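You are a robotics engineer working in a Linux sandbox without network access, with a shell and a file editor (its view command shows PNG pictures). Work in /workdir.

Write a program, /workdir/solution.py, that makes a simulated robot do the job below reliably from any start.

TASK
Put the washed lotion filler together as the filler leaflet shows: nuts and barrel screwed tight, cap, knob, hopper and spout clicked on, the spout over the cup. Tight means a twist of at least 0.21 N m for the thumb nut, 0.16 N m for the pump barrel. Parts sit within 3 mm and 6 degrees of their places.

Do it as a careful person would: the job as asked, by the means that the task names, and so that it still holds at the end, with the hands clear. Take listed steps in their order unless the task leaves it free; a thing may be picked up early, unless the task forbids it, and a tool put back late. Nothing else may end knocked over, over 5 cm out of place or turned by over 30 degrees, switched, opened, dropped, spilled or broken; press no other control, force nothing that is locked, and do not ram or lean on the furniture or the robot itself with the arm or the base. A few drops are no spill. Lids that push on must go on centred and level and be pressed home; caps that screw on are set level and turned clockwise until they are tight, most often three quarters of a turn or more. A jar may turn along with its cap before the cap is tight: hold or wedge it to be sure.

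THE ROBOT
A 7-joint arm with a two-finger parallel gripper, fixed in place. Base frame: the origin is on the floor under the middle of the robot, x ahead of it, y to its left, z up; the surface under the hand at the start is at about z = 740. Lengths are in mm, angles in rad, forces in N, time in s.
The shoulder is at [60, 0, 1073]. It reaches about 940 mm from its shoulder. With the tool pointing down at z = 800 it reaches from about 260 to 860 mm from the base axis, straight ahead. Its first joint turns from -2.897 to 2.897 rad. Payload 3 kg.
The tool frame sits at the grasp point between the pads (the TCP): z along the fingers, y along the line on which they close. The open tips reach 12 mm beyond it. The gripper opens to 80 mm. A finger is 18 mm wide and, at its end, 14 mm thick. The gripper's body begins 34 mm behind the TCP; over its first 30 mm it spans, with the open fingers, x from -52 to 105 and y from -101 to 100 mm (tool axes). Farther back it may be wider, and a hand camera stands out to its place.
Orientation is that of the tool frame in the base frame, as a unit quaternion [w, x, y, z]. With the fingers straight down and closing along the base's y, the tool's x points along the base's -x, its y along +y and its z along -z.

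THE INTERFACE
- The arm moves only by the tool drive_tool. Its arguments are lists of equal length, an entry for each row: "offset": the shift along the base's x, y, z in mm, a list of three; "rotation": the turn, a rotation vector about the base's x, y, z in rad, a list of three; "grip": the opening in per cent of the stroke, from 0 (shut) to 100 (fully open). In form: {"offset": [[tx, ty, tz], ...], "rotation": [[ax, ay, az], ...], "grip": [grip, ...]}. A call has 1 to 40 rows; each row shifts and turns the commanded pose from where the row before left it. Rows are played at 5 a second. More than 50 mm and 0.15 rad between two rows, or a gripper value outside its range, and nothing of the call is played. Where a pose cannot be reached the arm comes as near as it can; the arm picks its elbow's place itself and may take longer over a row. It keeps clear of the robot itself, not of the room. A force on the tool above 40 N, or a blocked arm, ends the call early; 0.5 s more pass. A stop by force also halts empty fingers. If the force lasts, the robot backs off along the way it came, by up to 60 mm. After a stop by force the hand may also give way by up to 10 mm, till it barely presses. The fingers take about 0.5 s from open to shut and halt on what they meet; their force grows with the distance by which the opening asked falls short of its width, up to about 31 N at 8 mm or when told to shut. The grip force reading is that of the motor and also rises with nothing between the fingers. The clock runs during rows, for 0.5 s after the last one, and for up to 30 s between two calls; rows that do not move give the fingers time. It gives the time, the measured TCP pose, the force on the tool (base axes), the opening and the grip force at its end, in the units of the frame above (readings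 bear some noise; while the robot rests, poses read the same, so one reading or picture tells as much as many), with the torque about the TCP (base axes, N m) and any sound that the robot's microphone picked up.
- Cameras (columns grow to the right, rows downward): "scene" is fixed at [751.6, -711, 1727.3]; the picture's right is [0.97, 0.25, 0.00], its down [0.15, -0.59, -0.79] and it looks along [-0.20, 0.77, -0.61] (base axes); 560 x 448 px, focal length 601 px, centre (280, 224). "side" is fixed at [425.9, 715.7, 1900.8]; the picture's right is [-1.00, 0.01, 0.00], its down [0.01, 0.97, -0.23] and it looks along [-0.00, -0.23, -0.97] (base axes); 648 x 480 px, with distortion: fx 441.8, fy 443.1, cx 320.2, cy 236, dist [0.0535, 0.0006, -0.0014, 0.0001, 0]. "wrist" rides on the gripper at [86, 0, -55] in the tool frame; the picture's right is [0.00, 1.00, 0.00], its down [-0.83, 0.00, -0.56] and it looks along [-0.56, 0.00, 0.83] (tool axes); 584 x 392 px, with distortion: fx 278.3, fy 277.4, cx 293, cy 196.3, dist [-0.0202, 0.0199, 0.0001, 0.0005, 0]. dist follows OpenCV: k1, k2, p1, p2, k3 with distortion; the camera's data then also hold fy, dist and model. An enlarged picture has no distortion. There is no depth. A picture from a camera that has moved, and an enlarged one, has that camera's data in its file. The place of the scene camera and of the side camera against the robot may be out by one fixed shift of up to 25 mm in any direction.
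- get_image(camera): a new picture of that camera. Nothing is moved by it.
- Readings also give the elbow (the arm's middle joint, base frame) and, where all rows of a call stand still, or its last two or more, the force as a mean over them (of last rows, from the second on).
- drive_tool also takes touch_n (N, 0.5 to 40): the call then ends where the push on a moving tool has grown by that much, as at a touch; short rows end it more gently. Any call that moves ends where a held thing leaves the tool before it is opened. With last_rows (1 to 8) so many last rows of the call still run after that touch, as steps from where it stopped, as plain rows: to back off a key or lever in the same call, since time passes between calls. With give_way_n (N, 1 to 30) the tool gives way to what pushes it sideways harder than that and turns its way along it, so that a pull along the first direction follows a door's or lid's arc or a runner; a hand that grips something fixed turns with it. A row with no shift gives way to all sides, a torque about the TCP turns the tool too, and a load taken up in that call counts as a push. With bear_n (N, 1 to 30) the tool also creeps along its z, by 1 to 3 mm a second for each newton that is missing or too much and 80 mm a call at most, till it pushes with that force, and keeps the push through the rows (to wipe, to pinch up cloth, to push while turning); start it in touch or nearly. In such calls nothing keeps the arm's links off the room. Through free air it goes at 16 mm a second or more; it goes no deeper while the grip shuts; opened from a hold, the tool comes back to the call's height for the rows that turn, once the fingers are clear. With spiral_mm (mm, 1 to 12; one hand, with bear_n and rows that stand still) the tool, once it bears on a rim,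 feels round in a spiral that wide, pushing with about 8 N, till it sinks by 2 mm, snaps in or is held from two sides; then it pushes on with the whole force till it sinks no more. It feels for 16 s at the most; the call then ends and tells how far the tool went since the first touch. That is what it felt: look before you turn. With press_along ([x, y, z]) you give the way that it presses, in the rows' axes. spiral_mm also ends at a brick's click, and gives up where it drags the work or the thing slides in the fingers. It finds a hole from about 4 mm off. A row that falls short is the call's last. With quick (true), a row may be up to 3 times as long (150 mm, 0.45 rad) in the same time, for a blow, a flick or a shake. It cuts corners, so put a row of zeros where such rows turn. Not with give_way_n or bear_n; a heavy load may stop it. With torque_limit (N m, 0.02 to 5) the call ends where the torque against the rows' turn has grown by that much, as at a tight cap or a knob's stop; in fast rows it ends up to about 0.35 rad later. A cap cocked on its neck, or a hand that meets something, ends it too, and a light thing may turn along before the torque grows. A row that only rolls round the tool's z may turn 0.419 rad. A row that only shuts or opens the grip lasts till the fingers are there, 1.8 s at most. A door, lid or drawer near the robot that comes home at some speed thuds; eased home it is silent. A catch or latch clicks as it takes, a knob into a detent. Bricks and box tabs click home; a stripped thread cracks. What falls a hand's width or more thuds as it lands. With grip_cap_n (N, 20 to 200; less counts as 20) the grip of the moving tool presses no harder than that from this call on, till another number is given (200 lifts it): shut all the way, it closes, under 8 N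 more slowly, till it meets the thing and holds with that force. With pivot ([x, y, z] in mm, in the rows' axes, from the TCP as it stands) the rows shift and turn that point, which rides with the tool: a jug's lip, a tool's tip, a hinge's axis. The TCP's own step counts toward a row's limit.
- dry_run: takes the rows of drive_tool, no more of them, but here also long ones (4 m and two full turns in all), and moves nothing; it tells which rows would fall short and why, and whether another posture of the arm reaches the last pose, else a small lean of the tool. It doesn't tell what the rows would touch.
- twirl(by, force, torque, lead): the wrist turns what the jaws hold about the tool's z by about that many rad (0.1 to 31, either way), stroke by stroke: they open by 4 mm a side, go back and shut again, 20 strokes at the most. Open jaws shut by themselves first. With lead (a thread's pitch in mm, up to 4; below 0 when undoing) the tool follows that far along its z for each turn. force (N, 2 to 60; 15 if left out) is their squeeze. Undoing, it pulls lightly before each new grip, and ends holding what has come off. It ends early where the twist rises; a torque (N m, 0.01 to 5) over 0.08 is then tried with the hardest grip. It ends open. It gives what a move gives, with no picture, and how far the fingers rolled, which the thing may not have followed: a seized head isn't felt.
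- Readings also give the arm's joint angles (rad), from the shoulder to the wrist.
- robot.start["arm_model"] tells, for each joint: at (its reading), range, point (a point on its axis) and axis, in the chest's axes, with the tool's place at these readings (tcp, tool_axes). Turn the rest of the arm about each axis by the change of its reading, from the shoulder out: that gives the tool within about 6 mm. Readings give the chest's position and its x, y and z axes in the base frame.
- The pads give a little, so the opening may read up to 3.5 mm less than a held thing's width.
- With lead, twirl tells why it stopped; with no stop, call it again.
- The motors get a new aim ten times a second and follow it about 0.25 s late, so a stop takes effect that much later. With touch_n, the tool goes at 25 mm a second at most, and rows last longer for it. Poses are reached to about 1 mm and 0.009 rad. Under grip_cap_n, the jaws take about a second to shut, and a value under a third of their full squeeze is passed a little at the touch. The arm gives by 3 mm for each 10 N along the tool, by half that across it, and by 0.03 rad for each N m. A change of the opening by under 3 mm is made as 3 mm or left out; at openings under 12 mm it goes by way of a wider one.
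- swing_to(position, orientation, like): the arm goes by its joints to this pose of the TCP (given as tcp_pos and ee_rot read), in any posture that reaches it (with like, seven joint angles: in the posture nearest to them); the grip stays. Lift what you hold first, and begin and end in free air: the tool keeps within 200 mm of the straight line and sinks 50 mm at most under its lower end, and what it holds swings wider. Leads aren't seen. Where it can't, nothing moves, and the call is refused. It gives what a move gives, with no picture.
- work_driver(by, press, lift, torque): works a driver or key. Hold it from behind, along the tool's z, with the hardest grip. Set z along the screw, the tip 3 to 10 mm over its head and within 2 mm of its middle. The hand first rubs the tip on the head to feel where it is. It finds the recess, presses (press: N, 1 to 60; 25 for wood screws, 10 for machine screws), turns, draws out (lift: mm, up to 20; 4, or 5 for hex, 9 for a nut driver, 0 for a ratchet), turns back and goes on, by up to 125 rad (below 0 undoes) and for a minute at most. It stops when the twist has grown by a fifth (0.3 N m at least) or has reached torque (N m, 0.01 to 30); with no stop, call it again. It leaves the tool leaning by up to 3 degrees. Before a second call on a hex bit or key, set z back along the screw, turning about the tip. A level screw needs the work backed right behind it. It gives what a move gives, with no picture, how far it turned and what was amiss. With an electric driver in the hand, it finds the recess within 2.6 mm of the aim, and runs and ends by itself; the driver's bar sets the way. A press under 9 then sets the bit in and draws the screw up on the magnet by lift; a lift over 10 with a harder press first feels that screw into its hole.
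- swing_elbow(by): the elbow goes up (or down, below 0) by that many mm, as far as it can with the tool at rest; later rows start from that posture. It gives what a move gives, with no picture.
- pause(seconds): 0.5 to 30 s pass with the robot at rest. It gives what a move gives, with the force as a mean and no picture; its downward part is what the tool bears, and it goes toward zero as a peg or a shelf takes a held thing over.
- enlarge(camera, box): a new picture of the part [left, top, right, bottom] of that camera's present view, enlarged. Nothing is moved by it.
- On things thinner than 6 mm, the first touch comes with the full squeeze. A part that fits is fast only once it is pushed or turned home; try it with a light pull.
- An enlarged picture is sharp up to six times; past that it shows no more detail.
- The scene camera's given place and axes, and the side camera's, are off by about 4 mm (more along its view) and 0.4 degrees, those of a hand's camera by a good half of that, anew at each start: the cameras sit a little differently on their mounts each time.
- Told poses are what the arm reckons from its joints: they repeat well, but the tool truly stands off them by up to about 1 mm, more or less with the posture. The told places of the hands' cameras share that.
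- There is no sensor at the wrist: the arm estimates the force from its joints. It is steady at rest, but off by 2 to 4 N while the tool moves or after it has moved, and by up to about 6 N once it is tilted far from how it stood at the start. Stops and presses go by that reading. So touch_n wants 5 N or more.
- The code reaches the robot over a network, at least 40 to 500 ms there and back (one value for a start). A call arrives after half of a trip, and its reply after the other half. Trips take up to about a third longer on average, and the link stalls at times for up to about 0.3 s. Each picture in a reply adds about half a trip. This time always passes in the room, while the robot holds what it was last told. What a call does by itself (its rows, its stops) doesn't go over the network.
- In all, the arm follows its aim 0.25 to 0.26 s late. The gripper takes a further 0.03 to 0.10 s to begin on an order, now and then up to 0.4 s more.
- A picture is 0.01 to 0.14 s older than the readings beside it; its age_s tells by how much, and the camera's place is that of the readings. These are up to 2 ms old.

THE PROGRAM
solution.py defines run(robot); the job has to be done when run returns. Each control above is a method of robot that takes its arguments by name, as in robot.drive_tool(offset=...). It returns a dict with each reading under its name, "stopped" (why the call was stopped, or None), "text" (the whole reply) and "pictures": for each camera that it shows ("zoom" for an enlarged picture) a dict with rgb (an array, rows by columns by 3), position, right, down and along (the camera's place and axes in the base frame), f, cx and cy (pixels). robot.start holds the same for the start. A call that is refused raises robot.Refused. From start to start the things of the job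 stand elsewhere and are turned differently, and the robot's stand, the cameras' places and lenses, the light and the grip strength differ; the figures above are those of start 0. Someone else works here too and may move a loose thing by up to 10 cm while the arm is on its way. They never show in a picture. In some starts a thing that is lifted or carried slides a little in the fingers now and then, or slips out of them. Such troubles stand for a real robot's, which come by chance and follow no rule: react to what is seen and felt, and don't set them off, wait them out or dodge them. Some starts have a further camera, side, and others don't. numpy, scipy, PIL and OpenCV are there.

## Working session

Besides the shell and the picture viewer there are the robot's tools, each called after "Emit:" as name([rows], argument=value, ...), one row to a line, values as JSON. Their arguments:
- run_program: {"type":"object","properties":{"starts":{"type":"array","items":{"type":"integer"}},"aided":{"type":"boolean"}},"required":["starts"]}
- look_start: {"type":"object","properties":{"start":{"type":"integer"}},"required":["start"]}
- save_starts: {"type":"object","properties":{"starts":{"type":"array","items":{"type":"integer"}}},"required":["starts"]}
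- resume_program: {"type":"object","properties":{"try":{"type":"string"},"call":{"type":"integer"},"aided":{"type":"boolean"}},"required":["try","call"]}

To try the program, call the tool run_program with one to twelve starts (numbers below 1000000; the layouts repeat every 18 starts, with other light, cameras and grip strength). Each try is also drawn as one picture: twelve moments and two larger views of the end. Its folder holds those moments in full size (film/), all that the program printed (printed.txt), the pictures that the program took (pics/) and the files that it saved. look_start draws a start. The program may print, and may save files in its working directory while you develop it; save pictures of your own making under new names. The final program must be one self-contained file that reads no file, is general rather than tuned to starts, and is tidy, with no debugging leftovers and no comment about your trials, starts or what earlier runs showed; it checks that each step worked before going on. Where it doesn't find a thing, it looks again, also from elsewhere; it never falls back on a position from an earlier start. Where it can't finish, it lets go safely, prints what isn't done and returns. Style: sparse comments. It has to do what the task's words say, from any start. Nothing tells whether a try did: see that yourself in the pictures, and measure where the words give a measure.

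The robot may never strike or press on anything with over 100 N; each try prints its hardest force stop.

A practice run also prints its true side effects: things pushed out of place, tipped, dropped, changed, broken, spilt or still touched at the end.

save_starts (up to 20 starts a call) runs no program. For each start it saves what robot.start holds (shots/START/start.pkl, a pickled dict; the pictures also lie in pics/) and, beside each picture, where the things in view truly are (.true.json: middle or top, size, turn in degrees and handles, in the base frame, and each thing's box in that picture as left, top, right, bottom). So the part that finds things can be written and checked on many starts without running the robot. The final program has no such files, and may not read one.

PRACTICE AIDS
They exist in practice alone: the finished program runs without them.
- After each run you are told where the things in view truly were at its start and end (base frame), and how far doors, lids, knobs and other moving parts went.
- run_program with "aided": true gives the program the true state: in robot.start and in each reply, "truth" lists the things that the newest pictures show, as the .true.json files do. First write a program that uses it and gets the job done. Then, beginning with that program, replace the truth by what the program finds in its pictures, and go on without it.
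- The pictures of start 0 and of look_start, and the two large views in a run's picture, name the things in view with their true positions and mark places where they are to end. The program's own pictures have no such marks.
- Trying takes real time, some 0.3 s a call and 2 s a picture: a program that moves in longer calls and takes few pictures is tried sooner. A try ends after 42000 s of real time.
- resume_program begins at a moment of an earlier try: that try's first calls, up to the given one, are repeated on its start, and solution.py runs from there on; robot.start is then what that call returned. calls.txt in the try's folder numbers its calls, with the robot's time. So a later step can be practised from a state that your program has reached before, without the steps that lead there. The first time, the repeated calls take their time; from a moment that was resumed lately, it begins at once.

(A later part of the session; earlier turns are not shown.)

```bash
cd /workdir && cat src/00_head.py src/10_shape.py src/20_parts.py
```

```text
"""Assemble the hand lotion filler in the order of its leaflet.

Every part is found by fitting its known shape to pictures of the wrist camera, gripped where
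a model of the hand and arm has room, measured again in the fingers, and set down by feel.
"""
import copy
import functools
import itertools

import cv2
import numpy as np
from scipy.spatial import ConvexHull, cKDTree
from scipy.spatial.transform import Rotation

TABLE = 740.0
TRAY = TABLE + 5.0
EX, EY, EZ = np.eye(3)


class Failed(Exception):
    """A step did not work out."""


# ---------------------------------------------------------------- geometry

def unit(v):
    v = np.asarray(v, float)
    return v / np.maximum(np.linalg.norm(v, axis=-1, keepdims=True), 1e-12)


def rot(v):
    return Rotation.from_rotvec(np.asarray(v, float)).as_matrix()


def rotvec(R):
    return Rotation.from_matrix(R).as_rotvec()


def pose(p=(0, 0, 0), R=np.eye(3)):
    T = np.eye(4)
    T[:3, :3], T[:3, 3] = R, p
    return T


def inv(T):
    return pose(-T[:3, :3].T @ T[:3, 3], T[:3, :3].T)


def apply(T, points):
    return np.asarray(points, float) @ T[:3, :3].T + T[:3, 3]


def shifted(T, d):
    return pose(T[:3, 3] + d, T[:3, :3])


def backed(tool, distance):
    return shifted(tool, -distance * tool[:3, 2])


def turned(T, w, about=None):
    """T turned by the rotation vector w about a point (its own origin by default)."""
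    c = T[:3, 3] if about is None else np.asarray(about, float)
    R = rot(w)
    return pose(c + R @ (T[:3, 3] - c), R @ T[:3, :3])


def heading(angle):
    return np.array([np.cos(angle), np.sin(angle), 0.0])


def bearing(v):
    return float(np.arctan2(v[1], v[0]))


def wrap(angle):
    return (angle + np.pi) % (2 * np.pi) - np.pi


def angle_between(a, b):
    return float(np.arctan2(np.linalg.norm(np.cross(a, b)), np.dot(a, b)))


def swing(a, b):
    """The shortest rotation vector that takes direction a to direction b."""
    return unit(np.cross(a, b)) * angle_between(a, b)


def across(axis):
    u = unit(np.cross(axis, EX if abs(axis[0]) < 0.9 else EY))
    return u, np.cross(axis, u)


def fingers_down(yaw, lean=0.0):
    """Tool axes with the camera looking towards yaw; lean > 0 swings the fingertips that way."""
    return rot(EZ * yaw) @ rot(-EY * lean) @ np.diag([-1.0, 1.0, -1.0])

# ---------------------------------------------------------------- shapes

SIDES = 20


class Shape:
    """A part as convex solids (for hiding and clearance) and as edges (for fitting).

    An edge of negative weight is the bright streak along a polished tube.
    """

    def __init__(self, tint="grey"):
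        self.tint, self.tints, self.bore = tint, [], 0.0
        self.faces = np.zeros((0, SIDES + 2, 4))
        self.skin = np.zeros((0, 3))
        self.edges = np.zeros((0, 7))
        self.limbs = []

    def paint(self, tint):
        self.tint = tint
        return self

    def _solid(self, normals, through, skin):
        self.tints.append(self.tint)
        planes = np.c_[normals, -np.sum(normals * through, axis=1)]
        self.faces = np.concatenate([self.faces, np.resize(planes, (1, SIDES + 2, 4))])
        self.skin = np.concatenate([self.skin, skin])
        return self

    def line(self, a, b, weight=1.0, step=3.0):
        a, b = np.asarray(a, float), np.asarray(b, float)
        n = int(np.clip(np.linalg.norm(b - a) / step + 0.37, 3, 36))
        t = (np.arange(n)[:, None] + 0.5) / n
        rows = np.c_[a + t * (b - a), np.tile(unit(b - a), (n, 1)), np.full(n, weight)]
        self.edges = np.concatenate([self.edges, rows])
        return self

    def ring(self, centre, r, axis=EZ, weight=1.0):
        u, v = across(axis)
        n = 20 if r < 6.7 else 32 if r < 13.3 else 48
        t = np.arange(n)[:, None] * 2 * np.pi / n
        rows = np.c_[centre + r * (np.cos(t) * u + np.sin(t) * v), np.cos(t) * v - np.sin(t) * u, np.full(n, weight)]
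        self.edges = np.concatenate([self.edges, rows])
        return self

    def outline(self, corners, weight=1.0):
        for a, b in zip(corners, corners[1:] + corners[:1]):
            self.line(a, b, weight)
        return self

    def cone(self, a, b, ra, rb, weight=1.0):
        a, b = np.asarray(a, float), np.asarray(b, float)
        axis, length = unit(b - a), np.linalg.norm(b - a)
        u, v = across(axis)
        t = np.arange(SIDES)[:, None] * 2 * np.pi / SIDES
        out = np.cos(t) * u + np.sin(t) * v
        normals = np.vstack([unit(out * length + axis * (ra - rb)), -axis, axis])
        through = np.vstack([a + out * ra * np.cos(np.pi / SIDES), a, b])
        skin = [a + s * (b - a) + out[::1 if ra + rb > 16 else 4] * (ra + s * (rb - ra))
                for s in np.linspace(0, 1, int(length / 7) + 2)]
        if weight and length > 2.2:
            self.limbs.append((a, b, ra, rb, weight))
        return self._solid(normals, through, np.vstack(skin + [a, b]))

    def box(self, low, high, T=np.eye(4), weight=0.0):
        low, high = np.asarray(low, float), np.asarray(high, float)
        axes = [np.linspace(a, b, int((b - a) / 8) + 2) for a, b in zip(low, high)]
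        grid = np.stack(np.meshgrid(*axes, indexing="ij"), -1).reshape(-1, 3)
        grid = grid[np.any((grid == low) | (grid == high), axis=1)]
        if weight:
            corners = [(low[0], low[1]), (high[0], low[1]), (high[0], high[1]), (low[0], high[1])]
            self.outline([(x, y, high[2]) for x, y in corners], weight)
            self.outline([(x, y, low[2]) for x, y in corners], weight * 0.3)
            if high[2] - low[2] > 12:
                for x, y in corners:
                    self.line((x, y, low[2]), (x, y, high[2]), weight)
        normals = np.vstack([-np.eye(3), np.eye(3)]) @ T[:3, :3].T
        return self._solid(normals, apply(T, [low] * 3 + [high] * 3), apply(T, grid))

    def lathe(self, profile, at=(0, 0), limbs=1.0):
        """A body of revolution from rows of (radius, height, weight of the ring there)."""
        for (r0, z0, _), (r1, z1, _) in zip(profile, profile[1:]):
            if z1 > z0:
                self.cone((*at, z0), (*at, z1), r0, r1, limbs)
        for r, z, weight in profile:
            if weight:
                self.ring(np.array([*at, z]), r, weight=weight)
        return self

    def contour(self, eye):
        """Edge points, tangents and weights, with the outlines of round sides seen from eye."""
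        sides = Shape()
        for a, b, ra, rb, weight in self.limbs:
            axis, length = unit(b - a), np.linalg.norm(b - a)
            h = (eye - a) @ axis
            out = eye - a - h * axis
            c = (ra + (rb - ra) * h / length) / max(np.linalg.norm(out), 1e-6)
            if abs(c) < 0.98:
                out = unit(out)
                side = np.sqrt(1 - c * c) * np.cross(axis, out)
                for d in (c * out + side, c * out - side):
                    sides.line(a + ra * d, b + rb * d, weight if weight > 0 else 0.2, step=2.0)
                if weight < 0:
                    sides.line(a + ra * out, b + rb * out, weight, step=2.0)
        return np.concatenate([self.edges, sides.edges])

    def crossings(self, points, eye, grow=-0.25):
        """For each solid, the share of each point's way to eye at which it leaves the solid, or 0."""
        shares = np.zeros((len(self.faces), len(points)))
        for k, planes in enumerate(self.faces):
            at = points @ planes[:, :3].T + planes[:, 3] - grow
            end = planes[:, :3] @ eye + planes[:, 3] - grow
            t = at / np.where(at == end, 1e-9, at - end)
            enter = np.where(at > 0, np.where(end > 0, 2.0, t), 0.0).max(axis=1)
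            leave = np.where((at <= 0) & (end > 0), t, 1.0).min(axis=1)
            shares[k] = leave * (enter < leave)
        return shares

    def hides(self, points, eye, grow=-0.25):
        return self.crossings(points, eye, grow).any(axis=0)

    def hull(self):
        return ConvexHull(self.skin).equations

    def middle(self):
        return (self.skin.min(axis=0) + self.skin.max(axis=0)) / 2

    def balance(self):
        return self.skin.mean(axis=0)

    def rested(self, T, floor):
        """The pose T tipped onto the side that is under its middle, and set down at the height floor."""
        normals = self.hull[:, :3]
        side = normals[np.argmax(normals @ T[2, :3] / (normals @ self.balance + self.hull[:, 3]))]
        T = turned(T, swing(T[:3, :3] @ side, -EZ), apply(T, self.middle))
        return shifted(T, EZ * (floor - apply(T, self.skin)[:, 2].min()))

    def distance(self, points):
        """A lower bound on each point's distance from the shape, below zero inside it."""
        flat = self.faces.reshape(-1, 4).astype(np.float32)
        d = flat[:, :3] @ np.asarray(points, np.float32).T + flat[:, 3:]
        return d.reshape(len(self.faces), SIDES + 2, -1).max(axis=1).min(axis=0)

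# ---------------------------------------------------------------- the parts (mm; origin under the middle, z up)

STUD_X, PORT_X, ROW_Y = 100.0, 55.0, 40.0
RING = np.array([55.0, -35.0])
PLATE = 11.0


def base_shape():
    s = Shape("white").box([-125, -75, 0], [125, 75, 9.4])
    s.outline([(-124.4, -74.4, 9.7), (124.4, -74.4, 9.7), (124.4, 74.4, 9.7), (-124.4, 74.4, 9.7)], 0.4)
    s.outline([(-100, -60, 11.1), (0, -60, 11.1), (0, -30, 11.1), (-100, -30, 11.1)])
    for x in (-STUD_X, STUD_X):
        s.lathe([(4, 10, 0), (4, 73.5, 0.3), (2.75, 75, 0.6)], (x, ROW_Y))
    return s.ring(np.array([*RING, 14.0]), 27.5, weight=0.2).ring(np.array([*RING, 14.0]), 30, weight=0.2)


def strip_shape(tint, height, holes):
    s = Shape(tint).box([-115, -25, 0], [115, 25, height], weight=1.0)
    for x, r in holes:
        for side in {x, -x}:
            s.ring(np.array([side, 0, height]), r)
    return s


def cover_shape():
    s = strip_shape("white", 10.4, [(STUD_X, 4.6)])
    for tint, x, r, top in (("green", -PORT_X, 12, 22.5), ("grey", 0, 14.1, 22.5), ("gold", PORT_X, 8, 26.5)):
        s.paint(tint).lathe([(r, 10.4, 0.5), (r, top - 1.2, 0.3), (r - 1, top, 0.3), (3.7, top, 1)], (x, 0))
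    return s


def barrel_shape():
    s = Shape().lathe([(18.7, 0, 1), (18.7, 16, 0)])
    s.bore = 16.3
    s.paint("cream").lathe([(19, 16, 1), (19, 94.3, 0.7), (15.7, 95, 0.3), (14.4, 93.8, 0.5)])
    for z in range(28, 79, 10):
        s.ring(EZ * z, 19.05, weight=0.4)
    return s.ring(np.zeros(3), 15.2, weight=0.5)


def spout_shape():
    s = Shape("brass").lathe([(12, 0, 1), (12, 30.1, 1), (4.8, 34.6, 0.3)], limbs=1.5)
    s.balance = np.array([0, -14, 25.0])
    s.ring(np.zeros(3), 8.6, weight=0.4).paint("grey")
    quarter = np.linspace(0, np.pi / 2, 4)
    path = [(0, 0, 34.6)] + [(0, 12.5 * (np.cos(t) - 1), 49.6 + 12.5 * np.sin(t)) for t in quarter]
    path += [(0, -62.5 - 12.5 * np.sin(t), 49.6 + 12.5 * np.cos(t)) for t in quarter] + [(0, -75, 36)]
    for a, b in zip(path, path[1:]):
        s.cone(a, b, 4.5, 4.5, -1.5)
    return s.ring(np.array([0, -75, 36.0]), 4.5)


def tray_shape():
    s = Shape().box([-142, -157, -2], [142, 157, 3])
    s.skin = s.skin[:0]
    for side in (1, -1):
        T = pose(R=np.diag([side, side, 1.0]))
        s.box([142, -160, 8.5], [145, 160, 9], T).box([-145, 157, 8.5], [145, 160, 9], T)
        for x, y in ((144.6, 159.5), (141.7, 156.6)):
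            s.line((side * x, -148, 9.3), (side * x, 148, 9.3)).line((-133, side * y, 9.3), (133, side * y, 9.3))
    return s


def rack_shape():
    """The pegs and the piston's socket on one of the trays."""
    s = Shape()
    for at, r, top in (((92, 114), 7.5, 19), ((-92, 110), 11, 18), ((0, 10), 17, 13)):
        s.lathe([(r, 5, 0), (r, top, 1)], at)
    return s


def lathe(tint, *profile):
    return Shape(tint).lathe(profile)


SHAPES = {
    "base": base_shape(),
    "block": strip_shape("white", 28, [(STUD_X, 4.7), (PORT_X, 12), (0, 6.9)]),
    "valve": lathe("blue", (10.3, 0, 0), (11.3, 2, 0.6), (11.3, 7, 1), (6, 9, 1), (6, 28, 0.6), (5.1, 29, 0.6)),
    "gasket": strip_shape("red", 4.1, [(STUD_X, 4.6), (PORT_X, 7.9), (0, 7.9)]),
    "cover": cover_shape(),
    "nut": lathe("black", (10, 0, 0), (10, 5, 0), (14.7, 5.3, 0.3), (14.7, 16, 0.3), (14.25, 17, 0.8), (4.4, 17, 1.5)),
    "barrel": barrel_shape(),
    "piston": lathe("grey", (14, 0, 0.3), (14, 18.7, 1), (5, 18.7, 0.3), (5, 133.8, 0.5), (3.8, 135, 1)),
    "cap": lathe("black", (22.5, 0, 1), (22.5, 17, 0.6), (21.6, 18, 0.6), (5.75, 18, 1.5)),
    "collar": lathe("gold", (12, 0, 1), (12, 16.1, 1), (6.35, 16.1, 1)),
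    "knob": lathe("red", (10, 0, 0.2), (10, 11.4, 0), (16, 11.4, 1), (16, 23.4, 1), (13.25, 27, 1)),
    "cup": lathe("grey", (25.5, 0, 1), (25.9, 22, 1), (23.8, 22, 1)),
    "spout": spout_shape(),
    "hopper": lathe("green", (16, 0, 1), (16, 16, 0)).paint("grey").lathe([(16, 16, 1), (29, 42, 0), (29, 110, 1), (27.8, 110, 1)]),
    "lid": lathe("green", (27, 0, 0), (27, 7, 0), (29.5, 7, 0.5), (29.5, 10.3, 1), (9, 14, 0.6), (9, 29, 0.6), (8, 30, 0.6)),
    "tray": tray_shape(),
    "rack": rack_shape(),
    "rails": Shape().box([-88, -82, 5], [-76, 82, 13]).box([76, -82, 5], [88, 82, 13]),
}
STRIPS = ("block", "gasket", "cover")
FIXTURES = ("tray 1", "tray 2", "rack", "rails")
# How many turns about its axis leave a part looking the same; the round ones are tried in 24.
SYMMETRY = {**dict.fromkeys(SHAPES, 24), "base": 1, "cover": 1, "spout": 1, "block": 2, "gasket": 2, "tray": 2}

# The hand in tool axes: low corner, high corner, pitch about the box's middle.
HAND = [((-21, -102, -52), (21, 102, -35), 0), ((-25, -103, -70), (25, 103, -52), 0),
        ((-29, -103, -88), (29, 103, -70), 0), ((-32, -103, -127), (32, 103, -88), 0),
        ((-44, -44, -165), (44, 44, -102), 0), ((-32, -105, -150), (32, 105, -100), 0),
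        ((-53, -17, -89), (-25, 17, -46), 0), ((81, -13, -79), (107, 13, -53), -0.6),
        ((27, -6, -87), (93, 6, -75), -0.44)]
FINGER = [((-9, 0, -7), (9, 14.5, 12)), ((-10.5, 7, -13), (10.5, 19, -5)),
          ((-10.5, 10, -22), (10.5, 25, -13)), ((-10.5, 1, -40), (10.5, 27, -22))]


@functools.lru_cache(None)
def finger_shape(opening):
    s = Shape()
    for side in (1, -1):
        for low, high in FINGER:
            s.box(low, high, pose([0, side * opening / 2, 0], np.diag([side, side, 1.0])))
    return s


def pad_shape(opening):
    """The edges of the finger pads that the wrist camera sees."""
    s = Shape()
    for side in (1, -1):
        for a, b in (((8.5, 9.4, -5.8), (8.5, 9.4, 7.7)), ((8.5, 3, 8.7), (8.5, 12, 8.7)),
                     ((-8.5, 3, -6.8), (-8.5, 7, -6.8)), ((7.5, 8.05, -6.8), (-7.5, 8.05, -6.8))):
            s.line(*(np.array([x, side * (opening / 2 + y), z + 1.3]) for x, y, z in (a, b)), step=0.7)
    return s
```

```bash
cd /workdir && cat src/30_fit.py src/35_find.py
```

```text
# ---------------------------------------------------------------- fitting shapes to pictures

LINEAR = (((np.arange(256) + 14) / 269) ** 2.4).astype(np.float32)


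class View:
    """One undistorted picture of the wrist camera, with the tool pose at which it was taken."""

    def __init__(self, picture, tool, mount, opening):
        self.rgb = np.ascontiguousarray(picture["rgb"])
        self.f = float(picture["f"])
        self.centre = np.array([picture["cx"], picture["cy"]], float) - 0.5
        self.size = np.array(self.rgb.shape[1::-1])
        self.tool, self.mount, self.opening, self.loads = tool, mount, opening, []
        self.light = cv2.GaussianBlur(LINEAR[self.rgb], (0, 0), 0.9)

    @property
    def camera(self):
        return self.tool @ self.mount

    def project(self, points):
        v = apply(inv(self.camera), points)
        return self.centre + self.f * v[..., :2] / np.maximum(v[..., 2:], 1e-3)

    def scale(self, point):
        """Pixels per millimetre at a point."""
        return self.f / max(apply(inv(self.camera), point)[2], 20.0)

    def inside(self, pixels, margin=2):
        return np.all((pixels > margin) & (pixels < self.size - 1 - margin), axis=-1)

    def rays(self, pixels):
        pixels = np.asarray(pixels, float)
        v = np.concatenate([(pixels - self.centre) / self.f, np.ones(pixels.shape[:-1] + (1,))], -1)
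        return v @ self.camera[:3, :3].T

    def on_plane(self, pixels, z):
        eye, d = self.camera[:3, 3], self.rays(pixels)
        return eye + d * (z - eye[2]) / np.minimum(d[..., 2:], -1e-3)

    def hidden(self, points, others=(), fingers=True):
        eye = self.camera[:3, 3]
        hidden = ~self.inside(self.project(points))
        blockers = [(shape, T, 0.6) for shape, T in others] + [(shape, self.tool @ T, 1.5) for shape, T in self.loads]
        if fingers:
            blockers.append((finger_shape(round(self.opening)), self.tool, 0.8))
        for shape, T, grow in blockers:
            back = inv(T)
            hidden |= shape.hides(apply(back, points), apply(back, eye), grow)
        return hidden


def sample(image, pixels):
    """Bilinear samples of an image at an array of pixel places."""
    flat = np.ascontiguousarray(pixels, np.float32).reshape(-1, 2)
    n = len(flat)
    if not n:
        return np.zeros(pixels.shape[:-1] + image.shape[2:], image.dtype)
    grid = np.resize(flat, (n // 512 + 1, 512, 2))
    out = cv2.remap(image, grid, None, cv2.INTER_LINEAR, borderMode=cv2.BORDER_REPLICATE)
    return out.reshape((-1,) + image.shape[2:])[:n].reshape(pixels.shape[:-1] + image.shape[2:])


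class Trace:
    """The visible edge points of a shape in one view, and the picture's edges next to them."""

    def __init__(self, view, shape, T, others=(), fingers=True):
        self.view = view
        eye = apply(inv(T), view.camera[:3, 3])
        rows = shape.contour(eye)
        rows = rows[~shape.hides(rows[:, :3], eye)]
        self.total = np.abs(rows[:, 6]).sum()
        rows = rows[~view.hidden(apply(T, rows[:, :3]), others, fingers)]
        self.points, self.weight, self.streak = rows[:, :3], np.abs(rows[:, 6]), rows[:, 6] < 0
        self.pixels = view.project(apply(T, self.points))
        self.along = unit(view.project(apply(T, self.points + 0.1 * rows[:, 3:6])) - self.pixels)
        self.normal, self.stride = self.along[:, ::-1] * [1, -1], np.where(self.streak, 3.0, 1.0)
        self.scale = view.scale(apply(T, shape.edges[:, :3].mean(axis=0)))

    def profile(self, reach):
        """Slope of the light, and its contrast, along each normal from -reach to reach strides."""
        s = np.arange(-reach - 1, reach + 2)[None, :, None, None] * self.stride[:, None, None, None]
        t = np.array([-2.0, 0.0, 2.0])[None, None, :, None]
        places = self.pixels[:, None, None] + s * self.normal[:, None, None] + t * self.along[:, None, None]
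        light = sample(self.view.light, places).mean(axis=2)
        slope = (light[:, 2:] - light[:, :-2]) / 2
        level = light[:, 1:-1] * 0.7 + light[:, 1:-1].mean(axis=-1, keepdims=True) * 0.3 + 0.004
        slope, contrast = np.linalg.norm(slope, axis=-1), 56 * np.linalg.norm(slope / level ** 0.78, axis=-1)
        if self.streak.any():
            beside = np.array([-4.0, -1.3, 0, 1.3, 4.0])[:, None] * self.scale * self.normal[self.streak, None, None]
            light = np.log(sample(self.view.light, places[self.streak, 1:-1, 1:2] + beside).mean(axis=-1) + 0.02)
            slope[self.streak] = light @ [-0.5, 0.33, 0.34, 0.33, -0.5]
            contrast[self.streak] = 25 * (light[..., 1:4].mean(axis=-1) - light[..., [0, 4]].max(axis=-1))
        return slope, contrast

    def search(self, reach):
        """Keep the three best edges within reach (pixels) of each point."""
        reach = int(np.ceil(reach)) + 1
        g, contrast = self.profile(reach)
        left, mid, right = g[:, :-2], g[:, 1:-1], g[:, 2:]
        peak = np.where((mid > left) & (mid >= right) & (contrast[:, 1:-1] > 1.5), contrast[:, 1:-1], 0.0)
        fine = 0.5 * (left - right) / np.minimum(left - 2 * mid + right, -1e-9)
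        place = np.arange(1 - reach, reach) + np.clip(fine, -0.5, 0.5)
        best = np.argsort(-peak, axis=1)[:, :3]
        strength = np.take_along_axis(peak, best, 1)
        self.found = np.take_along_axis(place, best, 1)
        self.trust = strength / (strength + 4) * np.sqrt(strength / np.maximum(strength[:, :1], 1e-6))

    def offsets(self, T):
        moved = self.view.project(apply(T, self.points))
        return np.sum((moved - self.pixels) * self.normal, axis=1) / self.stride

    def match(self, offsets, width):
        """Each point's miss to its likeliest edge, and the weight of that match."""
        miss = self.found - offsets[:, None]
        likely = self.trust / (1 + (miss / width) ** 2) ** 2
        k = np.argmax(likely, axis=1)[:, None]
        return np.take_along_axis(miss, k, 1)[:, 0], np.take_along_axis(likely, k, 1)[:, 0] * self.weight


def settle(traces, offsets_at, slack, start, width, rounds=4):
    """Robust Gauss-Newton on parameters x, each held to zero as tightly as its slack says."""
    x, slack = np.array(start, float), np.asarray(slack, float)
    free = np.flatnonzero(slack > 0)
    here = offsets_at(x)
    steps = np.minimum(slack, 1.0) * 1e-3
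    slopes = [offsets_at(x + steps[k] * np.eye(len(x))[k]) for k in free]
    J = [np.stack([(s[i] - here[i]) / steps[k] for k, s in zip(free, slopes)], 1) for i in range(len(traces))]
    dx = np.zeros(len(free))
    for _ in range(rounds):
        H, g = np.diag(1 / slack[free] ** 2), -(x[free] + dx) / slack[free] ** 2
        for trace, at, j in zip(traces, here, J):
            miss, weight = trace.match(at + j @ dx, max(width * trace.scale, 0.8))
            weight = weight * 0.25 / (1 + (0.12 * trace.scale) ** 2)
            H, g = H + (j.T * weight) @ j, g + j.T @ (weight * miss)
        dx = dx + np.linalg.solve(H, g)
    x[free] += dx
    return x


class Fit:
    def __init__(self, T, score, seen):
        self.T, self.score, self.seen = T, score, seen


def nudge(T, x, centre, axes=np.eye(3)):
    return shifted(turned(T, axes @ x[3:6], centre), axes @ x[:3])


def judge(shape, T, views, others=(), fingers=True):
    """The share of the shape's visible edges that the pictures bear out, and how much is visible."""
    hit = count = total = 0.0
    for view in views:
        trace = Trace(view, shape, T, others, fingers)
        total += trace.total
        if len(trace.points):
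            width = max(0.45 * trace.scale, 1.45)
            trace.search(2 * width)
            near = np.exp(-0.5 * (trace.found / width) ** 2) * np.minimum(trace.trust / 0.55, 1.0)
            hit += near.max(axis=1) @ trace.weight
            count += trace.weight.sum()
    return Fit(T, hit / max(count, 12.0), count / max(total, 1e-6))


def fit_shape(shape, T, views, slack, others=(), reach=(3.0, 1.5, 0.8, 0.5), axes=np.eye(3), centre=None):
    """Refine the pose T; slack says how far it may shift (mm) and turn (rad) along axes."""
    centre = apply(T, shape.edges[:, :3].mean(axis=0)) if centre is None else centre
    x = np.zeros(6)
    for r in reach:
        traces = [Trace(view, shape, nudge(T, x, centre, axes), others) for view in views]
        traces = [t for t in traces if len(t.points) > 5]
        if not traces:
            break
        for t in traces:
            t.search(max(1.3 * r * t.scale, 2.5))
        x = settle(traces, lambda x: [t.offsets(nudge(T, x, centre, axes)) for t in traces], slack, x, 0.6 * r)
    return judge(shape, nudge(T, x, centre, axes), views, others)


def calibrate(mount, views):
    """Correct the camera's mount, which all views share, by views of the finger pads; tells how well they fit."""
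    first, x = mount.copy(), np.zeros(6)

    def offsets(x, traces):
        mount[:] = nudge(first, x, first[:3, 3])
        return [trace.offsets(trace.view.tool) for trace in traces]

    for r in (5, 3, 2, 1.2, 0.8, 0.5, 0.35):
        traces = [Trace(view, pad_shape(view.opening), view.tool, fingers=False) for view in views]
        for t in traces:
            t.search(max(1.3 * r * t.scale, 2.5))
        x = settle(traces, lambda x: offsets(x, traces), [3.0] * 3 + [0.005] * 3, x, 0.6 * r)
        offsets(x, [])
    return np.mean([judge(pad_shape(view.opening), view.tool, [view], fingers=False).score for view in views])
# ---------------------------------------------------------------- finding parts anywhere in a picture

# Ranges of log(red / green), log(blue / green) and brightness.
TINTS = {"grey": ((-0.13, 0.06), (-0.08, 0.15), (0.0, 1.0)), "white": ((-0.1, 0.06), (-0.07, 0.09), (0.7, 1.0)),
         "black": ((-0.13, 0.06), (-0.04, 0.16), (0.0, 0.55)), "cream": ((-0.05, 0.09), (-0.25, -0.04), (0.45, 1.0)),
         "gold": ((0.0, 0.3), (-2.0, -0.2), (0.3, 1.0)), "red": ((0.28, 2.0), (-0.22, 0.15), (0.3, 1.0)),
         "green": ((-2.0, -0.2), (-2.0, -0.07), (0.2, 1.0)), "blue": ((-2.0, -0.18), (0.15, 2.0), (0.4, 1.0)),
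         "brass": ((0.0, 0.6), (-4.0, -0.48), (0.25, 1.0))}


class Features:
    """A picture from above as edge pixels, a field of edge directions (complex, angles doubled), and colours."""

    def __init__(self, view):
        self.view = view
        shade = view.light ** (1 / 2.4)
        self.colour = np.dstack([np.log(shade[..., [0, 2]] / shade[..., 1:2]), shade.max(axis=2)])
        gx, gy = (cv2.Sobel(np.log(shade + 0.15), cv2.CV_32F, *order) / 8 for order in ((1, 0), (0, 1)))
        field = -((gx - 1j * gy) ** 2).sum(axis=2) * np.exp(2j * bearing(view.camera[:3, 0]))
        field, size = np.dstack([field.real, field.imag]).astype(np.float32), np.abs(field)[..., None].astype(np.float32)
        self.field = cv2.GaussianBlur(field / (size + 0.02 ** 2), (0, 0), 1.0)
        self.field[[0, -1]] = self.field[:, [0, -1]] = 0
        ys, xs = np.nonzero(cv2.Canny(np.int16(gx * 2000), np.int16(gy * 2000), 36, 60))
        gentle = cv2.GaussianBlur(field / np.sqrt(size + 1e-9), (0, 0), 2.5)[ys, xs] @ [1, 1j]
        strongest = np.argsort(-np.abs(gentle))[:12000:2]
        self.pixels, self.yaws = np.c_[xs, ys][strongest], np.angle(gentle[strongest]) / 2

    def at(self, image, points, rows):
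        """Samples of the image at points laid out at each row's place and yaw."""
        x, y, z = points.T
        o = np.zeros(len(points))
        terms = np.array([[o + 1, o, o], [o, o + 1, o], [o, o, o + 1], [x, y, o], [-y, x, o], [o, o, z]])
        camera = self.view.camera
        terms = np.einsum("kim,ij->kjm", terms, camera[:3, :3]).reshape(6, -1).astype(np.float32)
        factors = np.c_[rows[:, :3] - camera[:3, 3], np.cos(rows[:, 3]), np.sin(rows[:, 3]), np.ones(len(rows))]
        u, v, w = np.split(factors.astype(np.float32) @ terms, 3, axis=1)
        w = np.float32(self.view.f) / np.maximum(w, 1)
        cx, cy = np.float32(self.view.centre)
        return cv2.remap(image, u * w + cx, v * w + cy, cv2.INTER_LINEAR, borderMode=cv2.BORDER_REPLICATE)


class Pattern:
    """What a part looks like from above when it rests in a certain way."""

    def __init__(self, kind, R):
        shape = SHAPES[kind]
        rest = pose(-R @ shape.middle, R)
        self.rest = rest = shape.rested(rest, 0.0) if R[2, 2] < 0.9 else np.eye(4)
        self.symmetry = SYMMETRY[kind] if abs(R[2, 2]) > 0.9 else 1
        skin = apply(rest, shape.skin)
        eye = apply(inv(rest), skin.mean(axis=0) + EZ * 500)
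        rows = shape.contour(eye)
        rows = rows[~shape.hides(rows[:, :3], eye)]
        rows[:, 6] = np.where(rows[:, 6] < 0, 0.8, rows[:, 6])
        points, along = apply(rest, rows[:, :3]), rows[:, 3:6] @ rest[:3, :3].T
        total = np.cumsum(rows[:, 6] * (np.abs(along[:, 2]) < 0.7))
        chosen = np.searchsorted(total, (np.arange(80) + 0.5) / 80 * total[-1])
        self.points, self.yaws = points[chosen], np.arctan2(along[chosen, 1], along[chosen, 0])
        strong = np.flatnonzero(rows[chosen, 6] >= 0.9 * rows[chosen, 6].max())
        self.anchors = strong[np.linspace(0, len(strong) - 1, 2 if self.symmetry > 2 else 7).astype(int)]
        ground = np.random.default_rng(0).uniform(skin.min(axis=0), skin.max(axis=0), (1500, 3)) * [1, 1, 0] - EZ
        shares = shape.crossings(apply(inv(rest), ground), eye, -1.3)
        spots = ground + shares.max(axis=0)[:, None] * (apply(rest, eye) - ground)
        walls = np.linalg.norm(apply(inv(rest), spots)[:, :2], axis=1) > shape.bore
        tints = np.where(shares.any(axis=0) & walls, np.array(shape.tints)[shares.argmax(axis=0)], "")
        groups = [np.resize(np.flatnonzero(tints == tint), 6) for tint in sorted(set(tints) - {""})]
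        self.spots = spots[np.concatenate(groups)]
        self.ranges = np.array([TINTS[tint] for tint in tints[np.concatenate(groups)]])

    def tinted(self, features, rows):
        """How well the colours agree with the part laid at each row's place and yaw, from 0 to 1."""
        colour = features.at(features.colour, self.spots, rows)
        beyond = np.maximum(self.ranges[..., 0] - colour, colour - self.ranges[..., 1]) / [0.1, 0.1, 0.2]
        return np.clip(1 - beyond.max(axis=2), 0, 1).reshape(len(rows), -1, 6).mean(axis=2).prod(axis=1)

    def edged(self, features, rows, every=1):
        """How well the edges agree, likewise."""
        field = features.at(features.field, self.points[::every], rows).view(np.complex64)[..., 0]
        return np.real((field * np.exp(-2j * self.yaws[::every]).astype(np.complex64)).mean(axis=1) * np.exp(-2j * rows[:, 3]))

    def proposals(self, features, floor):
        """Rows of place, yaw, colour score and score: each edge pixel proposes the part with an edge there."""
        found = []
        for (x, y, z), yaw in zip(self.points[self.anchors], self.yaws[self.anchors]):
            on, yaws = features.view.on_plane(features.pixels, floor + z), features.yaws - yaw
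            back = (x + 1j * y) * np.exp(1j * yaws)
            rows = np.vstack([np.c_[on - np.c_[side * back.real, side * back.imag, z + 0 * yaws], yaws + turn]
                              for side, turn in ((1, 0), (-1, np.pi))])
            found.append(rows[np.argsort(-self.edged(features, rows, 7))[:200]])
        rows = np.vstack(found)
        tinted = 0.3 + 0.7 * self.tinted(features, rows)
        return np.c_[rows, tinted, tinted * self.edged(features, rows)]

    def peaks(self, pictures, floor):
        """Poses with their colour scores and scores, from the likeliest on."""
        rows = np.vstack([self.proposals(features, floor) for features in pictures])
        rows = rows[np.argsort(-rows[:, 5])]
        while len(rows) and rows[0, 5] > 0.25:
            yield pose(rows[0, :3], rot(EZ * rows[0, 3])) @ self.rest, rows[0, 4], rows[0, 5]
            alike = np.abs(wrap((rows[:, 3] - rows[0, 3]) * self.symmetry)) < 0.4 * self.symmetry
            rows = rows[~alike | (np.linalg.norm(rows[:, :2] - rows[0, :2], axis=1) > 12)]


@functools.lru_cache(None)
def patterns(kind, usual):
    """The ways in which a part is usually found, or else those in which it may have fallen."""
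    tips = [0, 1, -1] if kind == "spout" else [0, 1] if kind in ("barrel", "hopper") else [0]
    if not usual:
        tips = [] if kind in ("base", "tray", "spout") else [2] if len(tips) > 1 or kind == "gasket" else [1, 2]
    axis = EX if kind in STRIPS else EY
    return [Pattern(kind, rot(axis * tip * np.pi / 2)) for tip in tips]
```

```bash
cd /workdir && cat src/40_arm.py src/50_scene.py
```

```text
# ---------------------------------------------------------------- the arm

FLIP = np.diag([-1.0, 1.0, -1.0])


def camera_pose(picture):
    axes = np.array([picture["right"], picture["down"], picture["along"]], float).T
    return pose(picture["position"], Rotation.from_matrix(axes).as_matrix())


class Chain:
    """The arm's kinematics, for many poses at once."""

    def __init__(self, start):
        model = start["arm_model"]
        chest = pose(start["chest position"], np.array(start["chest axes"], float).T)
        self.at, self.range = np.array(model["at"]), np.array(model["range"])
        self.point = apply(chest, model["point"])
        self.axis = unit(model["axis"]) @ chest[:3, :3].T
        self.tool = chest @ pose(model["tcp"], Rotation.from_matrix(np.array(model["tool_axes"]).T).as_matrix())

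    def forward(self, q):
        """Tool poses, and a point and the direction of each joint's axis."""
        R, p = np.tile(np.eye(3), (len(q), 1, 1)), np.zeros((len(q), 3))
        points, axes = [], []
        for k in range(7):
            points.append(R @ self.point[k] + p)
            axes.append(R @ self.axis[k])
            R = R @ rot((q[:, k:k + 1] - self.at[k]) * self.axis[k])
            p = points[-1] - R @ self.point[k]
        T = np.tile(np.eye(4), (len(q), 1, 1))
        T[:, :3, :3], T[:, :3, 3] = R, p
        return T @ self.tool, np.stack(points, 1), np.stack(axes, 1)

    def azimuth(self, T):
        return np.arctan2(T[..., 1, 3] - self.point[0, 1], T[..., 0, 3] - self.point[0, 0])

    def solve(self, goals):
        """Joint angles with the elbow up, and how far each posture is from its limits (< 0: no reach)."""
        azimuth = self.azimuth(goals)
        middle = self.range[6].mean()
        q = np.tile([0, 0.5, 0, 1.8, 0, 0.85, 0], (len(goals), 1))
        q[:, 0] = azimuth
        q[:, 6] = middle + wrap(azimuth - np.arctan2(-goals[:, 0, 1], goals[:, 1, 1]) - middle)
        low, high = self.range.T + [[0, 0, 0, 0.4, 0, 0, -1], [0, 0, 0, 0, 0, 0, 1]]
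        for step in range(30):
            T, points, axes = self.forward(q)
            miss = np.c_[(goals[:, :3, 3] - T[:, :3, 3]) / 400, rotvec(goals[:, :3, :3] @ T[:, :3, :3].swapaxes(1, 2))]
            J = np.concatenate([np.cross(axes, T[:, None, :3, 3] - points) / 400, axes], 2).swapaxes(1, 2)
            back = J.swapaxes(1, 2) @ np.linalg.inv(J @ J.swapaxes(1, 2) + (3e-3 if step < 20 else 2e-4) * np.eye(6))
            wish = np.zeros_like(q)
            if step < 20:
                wish[:, 2], wish[:, 4] = -0.3 * q[:, 2], -0.06 * q[:, 4]
            dq = wish + (back @ (miss - (J @ wish[..., None])[..., 0])[..., None])[..., 0]
            dq /= np.maximum(np.abs(dq).max(axis=1, keepdims=True) / 0.3, 1)
            q = np.clip(q + dq, low, high)
        room = np.minimum(q - self.range[:, 0], self.range[:, 1] - q)
        room[:, 3] = np.minimum(room[:, 3], q[:, 3] - 0.55)
        return q, np.where(np.linalg.norm(miss, axis=1) < 0.006, room.min(axis=1), -1.0)

    def links(self, q):
        """The wrist and forearm as capsules: two ends and a radius."""
        _, points, axes = self.forward(q)
        wrist, side, fore = points[:, 5], axes[:, 5], axes[:, 4]
        neck = points[:, 6] + axes[:, 6] * np.sum((wrist - points[:, 6]) * axes[:, 6], axis=1, keepdims=True)
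        return [(wrist - 8 * side, wrist + 80 * side, 57), (wrist, neck, 54), (wrist, wrist - 384 * fore, 60),
                (wrist + 80 * side, wrist + 45 * side - 200 * fore, 50)]

    def angles(self, T, q):
        """Yaw, pitch and roll of the tool, the yaw unwound as the wrist joint is."""
        a = Rotation.from_matrix(T[:3, :3] @ FLIP).as_euler("ZYX")
        near = self.azimuth(T) - q[6]
        a[0] = near + wrap(a[0] - near)
        return a


class Arm:
    def __init__(self, robot):
        self.robot, self.reading = robot, robot.start
        self.chain = Chain(robot.start)
        picture = robot.start["pictures"]["wrist"]
        self.told = inv(pose(robot.start["tcp_pos"], self.chain.tool[:3, :3])) @ camera_pose(picture)
        self.mount = self.told.copy()
        self.lens = View(picture, None, self.mount, 0.0)
        self.asked = min(float(self.reading["opening"]), 80.0)
        self.bias = np.zeros(3)
        self.aim = self.tool
        self.heard = ""

    @property
    def tool(self):
        w, x, y, z = self.reading["ee_rot"]
        return pose(self.bias + self.reading["tcp_pos"], Rotation.from_quat([x, y, z, w]).as_matrix())

    @property
    def joints(self):
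        return np.array(self.reading["joint angles"], float)

    @property
    def opening(self):
        return float(self.reading["opening"])

    @property
    def force(self):
        return np.array(self.reading.get("mean force", self.reading["ft_force"]), float)

    def call(self, name, **arguments):
        try:
            self.reading = getattr(self.robot, name)(**arguments)
        except self.robot.Refused as why:
            raise Failed(f"the robot refused {name}: {why}")
        self.heard += str(self.reading.get("heard") or "")
        if name != "drive_tool":
            self.aim = self.tool
        return self.reading["stopped"]

    def rows(self, shifts, turns=None, rest=0, **options):
        """Play rows of shifts and turns, then rest rows; tells why it stopped early, if it did."""
        shifts = np.reshape(np.asarray(shifts, float), (-1, 3))
        turns = np.zeros_like(shifts) if turns is None else np.asarray(turns, float)
        padded = [np.vstack([part, np.zeros((rest, 3))]) for part in (shifts, turns)]
        for k in range(0, len(padded[0]), 40):
            offset, rotation = (part[k:k + 40].tolist() for part in padded)
            stopped = self.call("drive_tool", offset=offset, rotation=rotation, grip=[self.asked / 0.8] * len(offset), **options)
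            if stopped:
                break
        self.reckon(shifts, turns, stopped)
        return stopped

    def reckon(self, shifts, turns, stopped):
        """Keep track of the commanded pose, from which the tool strays by its dead band and its give."""
        tool = self.tool
        if not stopped:
            for shift, turn in zip(shifts, turns):
                self.aim = shifted(turned(self.aim, turn), shift)
        elif "measured one" in stopped or np.abs(turns).sum() > 1e-6 or not shifts.any():
            self.aim = tool
        else:
            way = unit(shifts.sum(axis=0))
            self.aim = shifted(self.aim, way * ((tool[:3, 3] - self.aim[:3, 3]) @ way))
        log('   lag', self.miss(self.aim)[0], self.miss(self.aim)[1] * 1000, 'after', shifts[-1:], turns[-1:] * 1000) if LAG else 0  #dev

    def follow(self, path, speed=200.0, rest=1, **options):
        """Move through tool poses, starting and ending gently."""
        poses = np.array([self.aim] + list(path))
        turn = rotvec(poses[1:, :3, :3] @ poses[:-1, :3, :3].swapaxes(1, 2))
        shift = np.diff(poses[:, :3, 3], axis=0)
        cost = np.maximum(np.linalg.norm(shift, axis=1) / (speed / 5), np.linalg.norm(turn, axis=1) / 0.13) + 1e-6
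        total = np.r_[0, np.cumsum(cost)]
        pace = np.ones(int(np.ceil(total[-1])) + 1 if total[-1] > 0.3 else 1)
        pace[[0, -1]] = 0.5
        marks = np.r_[0, np.cumsum(pace)] / pace.sum() * total[-1]
        k = np.clip(np.searchsorted(total, marks) - 1, 0, len(cost) - 1)
        share = ((marks - total[k]) / cost[k])[:, None]
        places, axes = poses[k, :3, 3] + share * shift[k], rot(share * turn[k]) @ poses[k, :3, :3]
        return self.rows(np.diff(places, axis=0), rotvec(axes[1:] @ axes[:-1].swapaxes(1, 2)), rest, **options)

    def miss(self, goal):
        tool = self.tool
        return goal[:3, 3] - tool[:3, 3], rotvec(goal[:3, :3] @ tool[:3, :3].T)

    def trim(self, goal, way=-EZ, idle=EZ):
        """Arrive along way and about the axis idle, so that the dead band leaves little error across them."""
        for _ in range(3):
            near = shifted(turned(goal, idle * 0.027), -way * 4)
            shift, turn = near[:3, 3] - self.aim[:3, 3], rotvec(near[:3, :3] @ self.aim[:3, :3].T)
            n = int(max(np.linalg.norm(shift) / 15, np.linalg.norm(turn) / 0.08)) + 1
            self.rows([shift / n] * n + [way * 2] * 2, [turn / n] * n + [idle * -0.0135] * 2, rest=1)
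            shift, turn = self.miss(goal)
            shift, turn = shift - way * (shift @ way), turn - idle * (turn @ idle)
            log('  trim', shift, turn * 1000)  #dev
            if np.linalg.norm(shift) < 0.55 and np.linalg.norm(turn) < 0.005:
                break
            self.aim = shifted(turned(self.aim, -0.5 * turn), -0.5 * shift)

    def lower(self, distance, touch, way=-EZ, step=5.0):
        """Go straight on; tells whether something was touched."""
        n = int(np.ceil(distance / step))
        return n > 0 and bool(self.rows([way * distance / n] * n, touch_n=touch))

    def unload(self):
        """Take the commanded pose back to the tool, so that it presses on nothing."""
        self.rows([-self.miss(self.aim)[0] / 2] * 2, rest=2)

    def grip(self, width):
        self.asked = float(np.clip(width, 0, 80))
        self.rows([], rest=4)

    def preview(self, tool):
        """The geometry of the view that the wrist camera would have at a tool pose."""
        view = copy.copy(self.lens)
        view.tool, view.mount, view.opening = tool, self.mount, self.opening
        return view

    def picture(self, points=None, box=None):
        """An enlarged wrist picture that holds the given points. Its camera data also true up the tool's place."""
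        if box is None:
            frame = self.lens.size
            pixels = np.clip(self.preview(self.tool).project(points), 0, frame)
            low, high = pixels.min(axis=0), pixels.max(axis=0)
            size = frame * np.clip(((high - low + 12) / frame).max(), 0.17, 1.0)
            low = np.clip((low + high - size) / 2, 0, frame - size)
            box = np.r_[low, low + size]
        picture = self.robot.enlarge(camera="wrist", box=[int(b) for b in box])["pictures"]["zoom"]
        view = View(picture, camera_pose(picture) @ inv(self.told), self.mount, self.opening)
        keep_view(view, picture)  #dev
        drift = view.tool[:3, 3] - self.tool[:3, 3]
        self.bias, self.aim = self.bias + drift, shifted(self.aim, drift)
        return view
# ---------------------------------------------------------------- what is where

def kind_of(name):
    return name.split()[0]


def shape_of(name):
    return SHAPES[kind_of(name)]


def knurl_down(T, view):
    """The pose of a lying barrel, turned end for end if its grey knurl is not at the bottom."""
    facing = bearing(apply(inv(T), view.camera[:3, 3]))
    side = np.array([19 * heading(facing + a) for a in np.linspace(-0.7, 0.7, 7)])[:, None]
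    ends = [sample(view.light, view.project(apply(T, side + EZ * np.linspace(h, h + 9, 7)[:, None]))) for h in (3, 83)]
    bottom, top = (np.median(end[..., 2] / end[..., 0]) for end in ends)
    return T @ pose(EZ * 95, FLIP) if top > bottom else T


class Scene:
    """Where the parts are."""

    def __init__(self):
        self.places = {}
        self.fence = np.zeros((0, 3))

    def others(self, *skip):
        return [(shape_of(name), T) for name, T in self.places.items() if name not in skip]

    def cloud(self, names):
        return np.vstack([np.zeros((0, 3))] + [apply(self.places[n], shape_of(n).skin) for n in names if n in self.places])

    def floor(self, points):
        """The height of the table, tray or base plate under each point."""
        height = np.full(np.shape(points)[:-1], TABLE)
        for name, half, top in (("tray 1", (145, 160), TRAY), ("tray 2", (145, 160), TRAY), ("base", (125, 75), TABLE + PLATE)):
            if name in self.places:
                height = np.where(np.all(np.abs(apply(inv(self.places[name]), points)[..., :2]) < half, axis=-1), top, height)
        return height

    def locate(self, name, T, views):
        """Fit a loose part: as resting on what is under it, unless it fits better propped up."""
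        kind, shape = kind_of(name), shape_of(name)
        middle = apply(T, shape.balance)
        others = [(s, at) for s, at in self.others(name, "rails") if np.linalg.norm(at[:2, 3] - middle[:2]) < 300]
        views = sorted(views, key=lambda view: np.linalg.norm(view.project(middle) - view.size / 2))
        views = [view for view in views[:3] if view.inside(view.project(middle), -100)]
        reach = (5, 3, 1.5, 0.8, 0.5)
        if kind == "barrel" and abs(T[2, 2]) < 0.5 and views:
            T = knurl_down(T, views[0])
        if kind in ("base", "tray"):
            return fit_shape(shape, shifted(T, EZ * (TABLE - T[2, 3])), views, (5, 5, 0.3, 0, 0, 0.05), others, reach)
        floors = [self.floor(middle)] + [TRAY + 8] * (kind in ("gasket", "cover"))
        fits = [fit_shape(shape, shape.rested(T, floor), views, (5, 5, 0.3, 0, 0, 0.05), others, reach) for floor in floors]
        best = max(fits, key=lambda fit: fit.score)
        starts = [T] + [turned(best.T, heading(a) * 0.3, middle) for a in np.arange(4) * np.pi / 2
                        if 0.35 < best.score < 0.8 and kind not in STRIPS]
        free = max((fit_shape(shape, at, views, (5, 5, 3, 0.15, 0.15, 0.05), others, reach) for at in starts),
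                   key=lambda fit: fit.score)
        skin = apply(free.T, shape.skin)
        return free if free.score > best.score + 0.04 and (skin[:, 2] - self.floor(skin)).min() > -3.5 else best

    def overlaps(self, name, T):
        """Whether a part at T would share its room with one that is already known."""
        shape = shape_of(name)
        if kind_of(name) == "tray":
            return self.floor(T[:3, 3]) > TABLE
        for other, at in self.places.items():
            if other not in FIXTURES and np.linalg.norm(at[:2, 3] - T[:2, 3]) < 250:
                for a, b, between in ((shape, shape_of(other), inv(at) @ T), (shape_of(other), shape, inv(T) @ at)):
                    if np.mean(b.distance(apply(between, a.middle + 0.75 * (a.skin[::3] - a.middle))) < 0) > 0.2:
                        return True
        return False

    def search(self, name, pictures, usual):
        """The score and pose of the best match for a part among the known ones."""
        kind, best = kind_of(name), (0.0, None)
        for pattern in patterns(kind, usual):
            peaks = pattern.peaks(pictures, TABLE if kind in ("base", "tray") else TRAY + 4 * (kind in STRIPS))
            peaks = [peak for peak in itertools.islice(peaks, 12) if not self.overlaps(name, peak[0])]
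            for T, tinted, promise in peaks[:3]:
                if promise < 0.6 * best[0]:
                    break
                fit = self.locate(name, T, [picture.view for picture in pictures])
                score = fit.score * min(tinted + 0.15, 1) * min(0.5 + fit.seen, 1)
                log('     try', name, show(fit.T), f'{fit.score:.2f} {tinted:.2f} {fit.seen:.2f}') if VERBOSE else 0  #dev
                if score > best[0] and not self.overlaps(name, fit.T):
                    best = (score, fit.T)
        return best

    def find(self, names, views):
        """Search the views for the named parts; tells which of them are not to be seen."""
        pictures, doubtful = [Features(view) for view in views], []
        for name in names:
            self.places.pop(name, None)
        for name in names:
            score, T = self.search(name, pictures, usual=True)
            if score > 0.7:
                self.places[name] = T
            else:
                doubtful.append(name)
        for name in doubtful:
            (score, T), (fallen, other) = (self.search(name, pictures, usual) for usual in (True, False))
            if max(score, fallen - 0.06) > 0.5:
                self.places[name] = T if score > fallen - 0.06 else other
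            log('  doubtful', name, f'{score:.2f} {fallen:.2f}', show(self.places[name]) if name in self.places else None)  #dev
        return [name for name in names if name not in self.places]

    def furnish(self):
        """Add what is fixed to the trays, and a fence before the things that stand behind them."""
        trays = [self.places[name] for name in FIXTURES[:2]]
        strips = self.cloud(STRIPS).mean(axis=0)
        trays.sort(key=lambda T: np.linalg.norm(T[:3, 3] - strips))
        middle, along = (trays[0][:3, 3] + trays[1][:3, 3]) / 2, unit((trays[1][:3, 3] - trays[0][:3, 3]) * [1, 1, 0])
        out = np.cross(EZ, along) * np.sign(np.cross(EZ, along) @ middle)
        self.places["rails"] = trays[0]
        self.places["rack"] = turned(trays[1], EZ * np.pi * (trays[1][:3, 1] @ out < 0))
        boards = [(s, 270 + 0.3 * h, h) for s in range(-700, 701, 20) for h in range(0, 340, 20)]
        basket = itertools.product(range(0, 221, 20), range(180, 281, 20), (30, 50, 70))
        cloth = itertools.product(range(-180, 0, 20), range(220, 281, 20), (20, 40))
        self.fence = middle + np.array([*boards, *basket, *cloth]) @ [along, out, EZ]

    def visible(self, points, eye, skip):
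        """The share of the points that an eye sees past the other parts."""
        hidden = np.zeros(len(points), bool)
        for shape, T in self.others(*skip, *FIXTURES):
            if np.linalg.norm(T[:2, 3] - points[0, :2]) < 260:
                hidden |= shape.hides(apply(inv(T), points), apply(inv(T), eye))
        return 1 - hidden.mean()

    def free_spot(self, name, radius):
        """A place on a tray, within easy reach, where a part can be put down."""
        spots = np.array([apply(self.places[tray], [x, y, 5]) for tray in FIXTURES[:2]
                          for x in range(-105, 106, 15) for y in range(-120, 121, 15)])
        points = self.cloud(other for other in self.places if other != name)
        clear, open_air = (cKDTree(p[:, :2]).query(spots[:, :2])[0] for p in (points, points[points[:, 2] > TRAY + 35]))
        merit = 3 * np.minimum(clear, radius + 20) + 0.5 * np.minimum(open_air, 220)
        return spots[np.argmax(merit - 0.25 * np.abs(np.linalg.norm(spots[:, :2], axis=1) - 560))]
```

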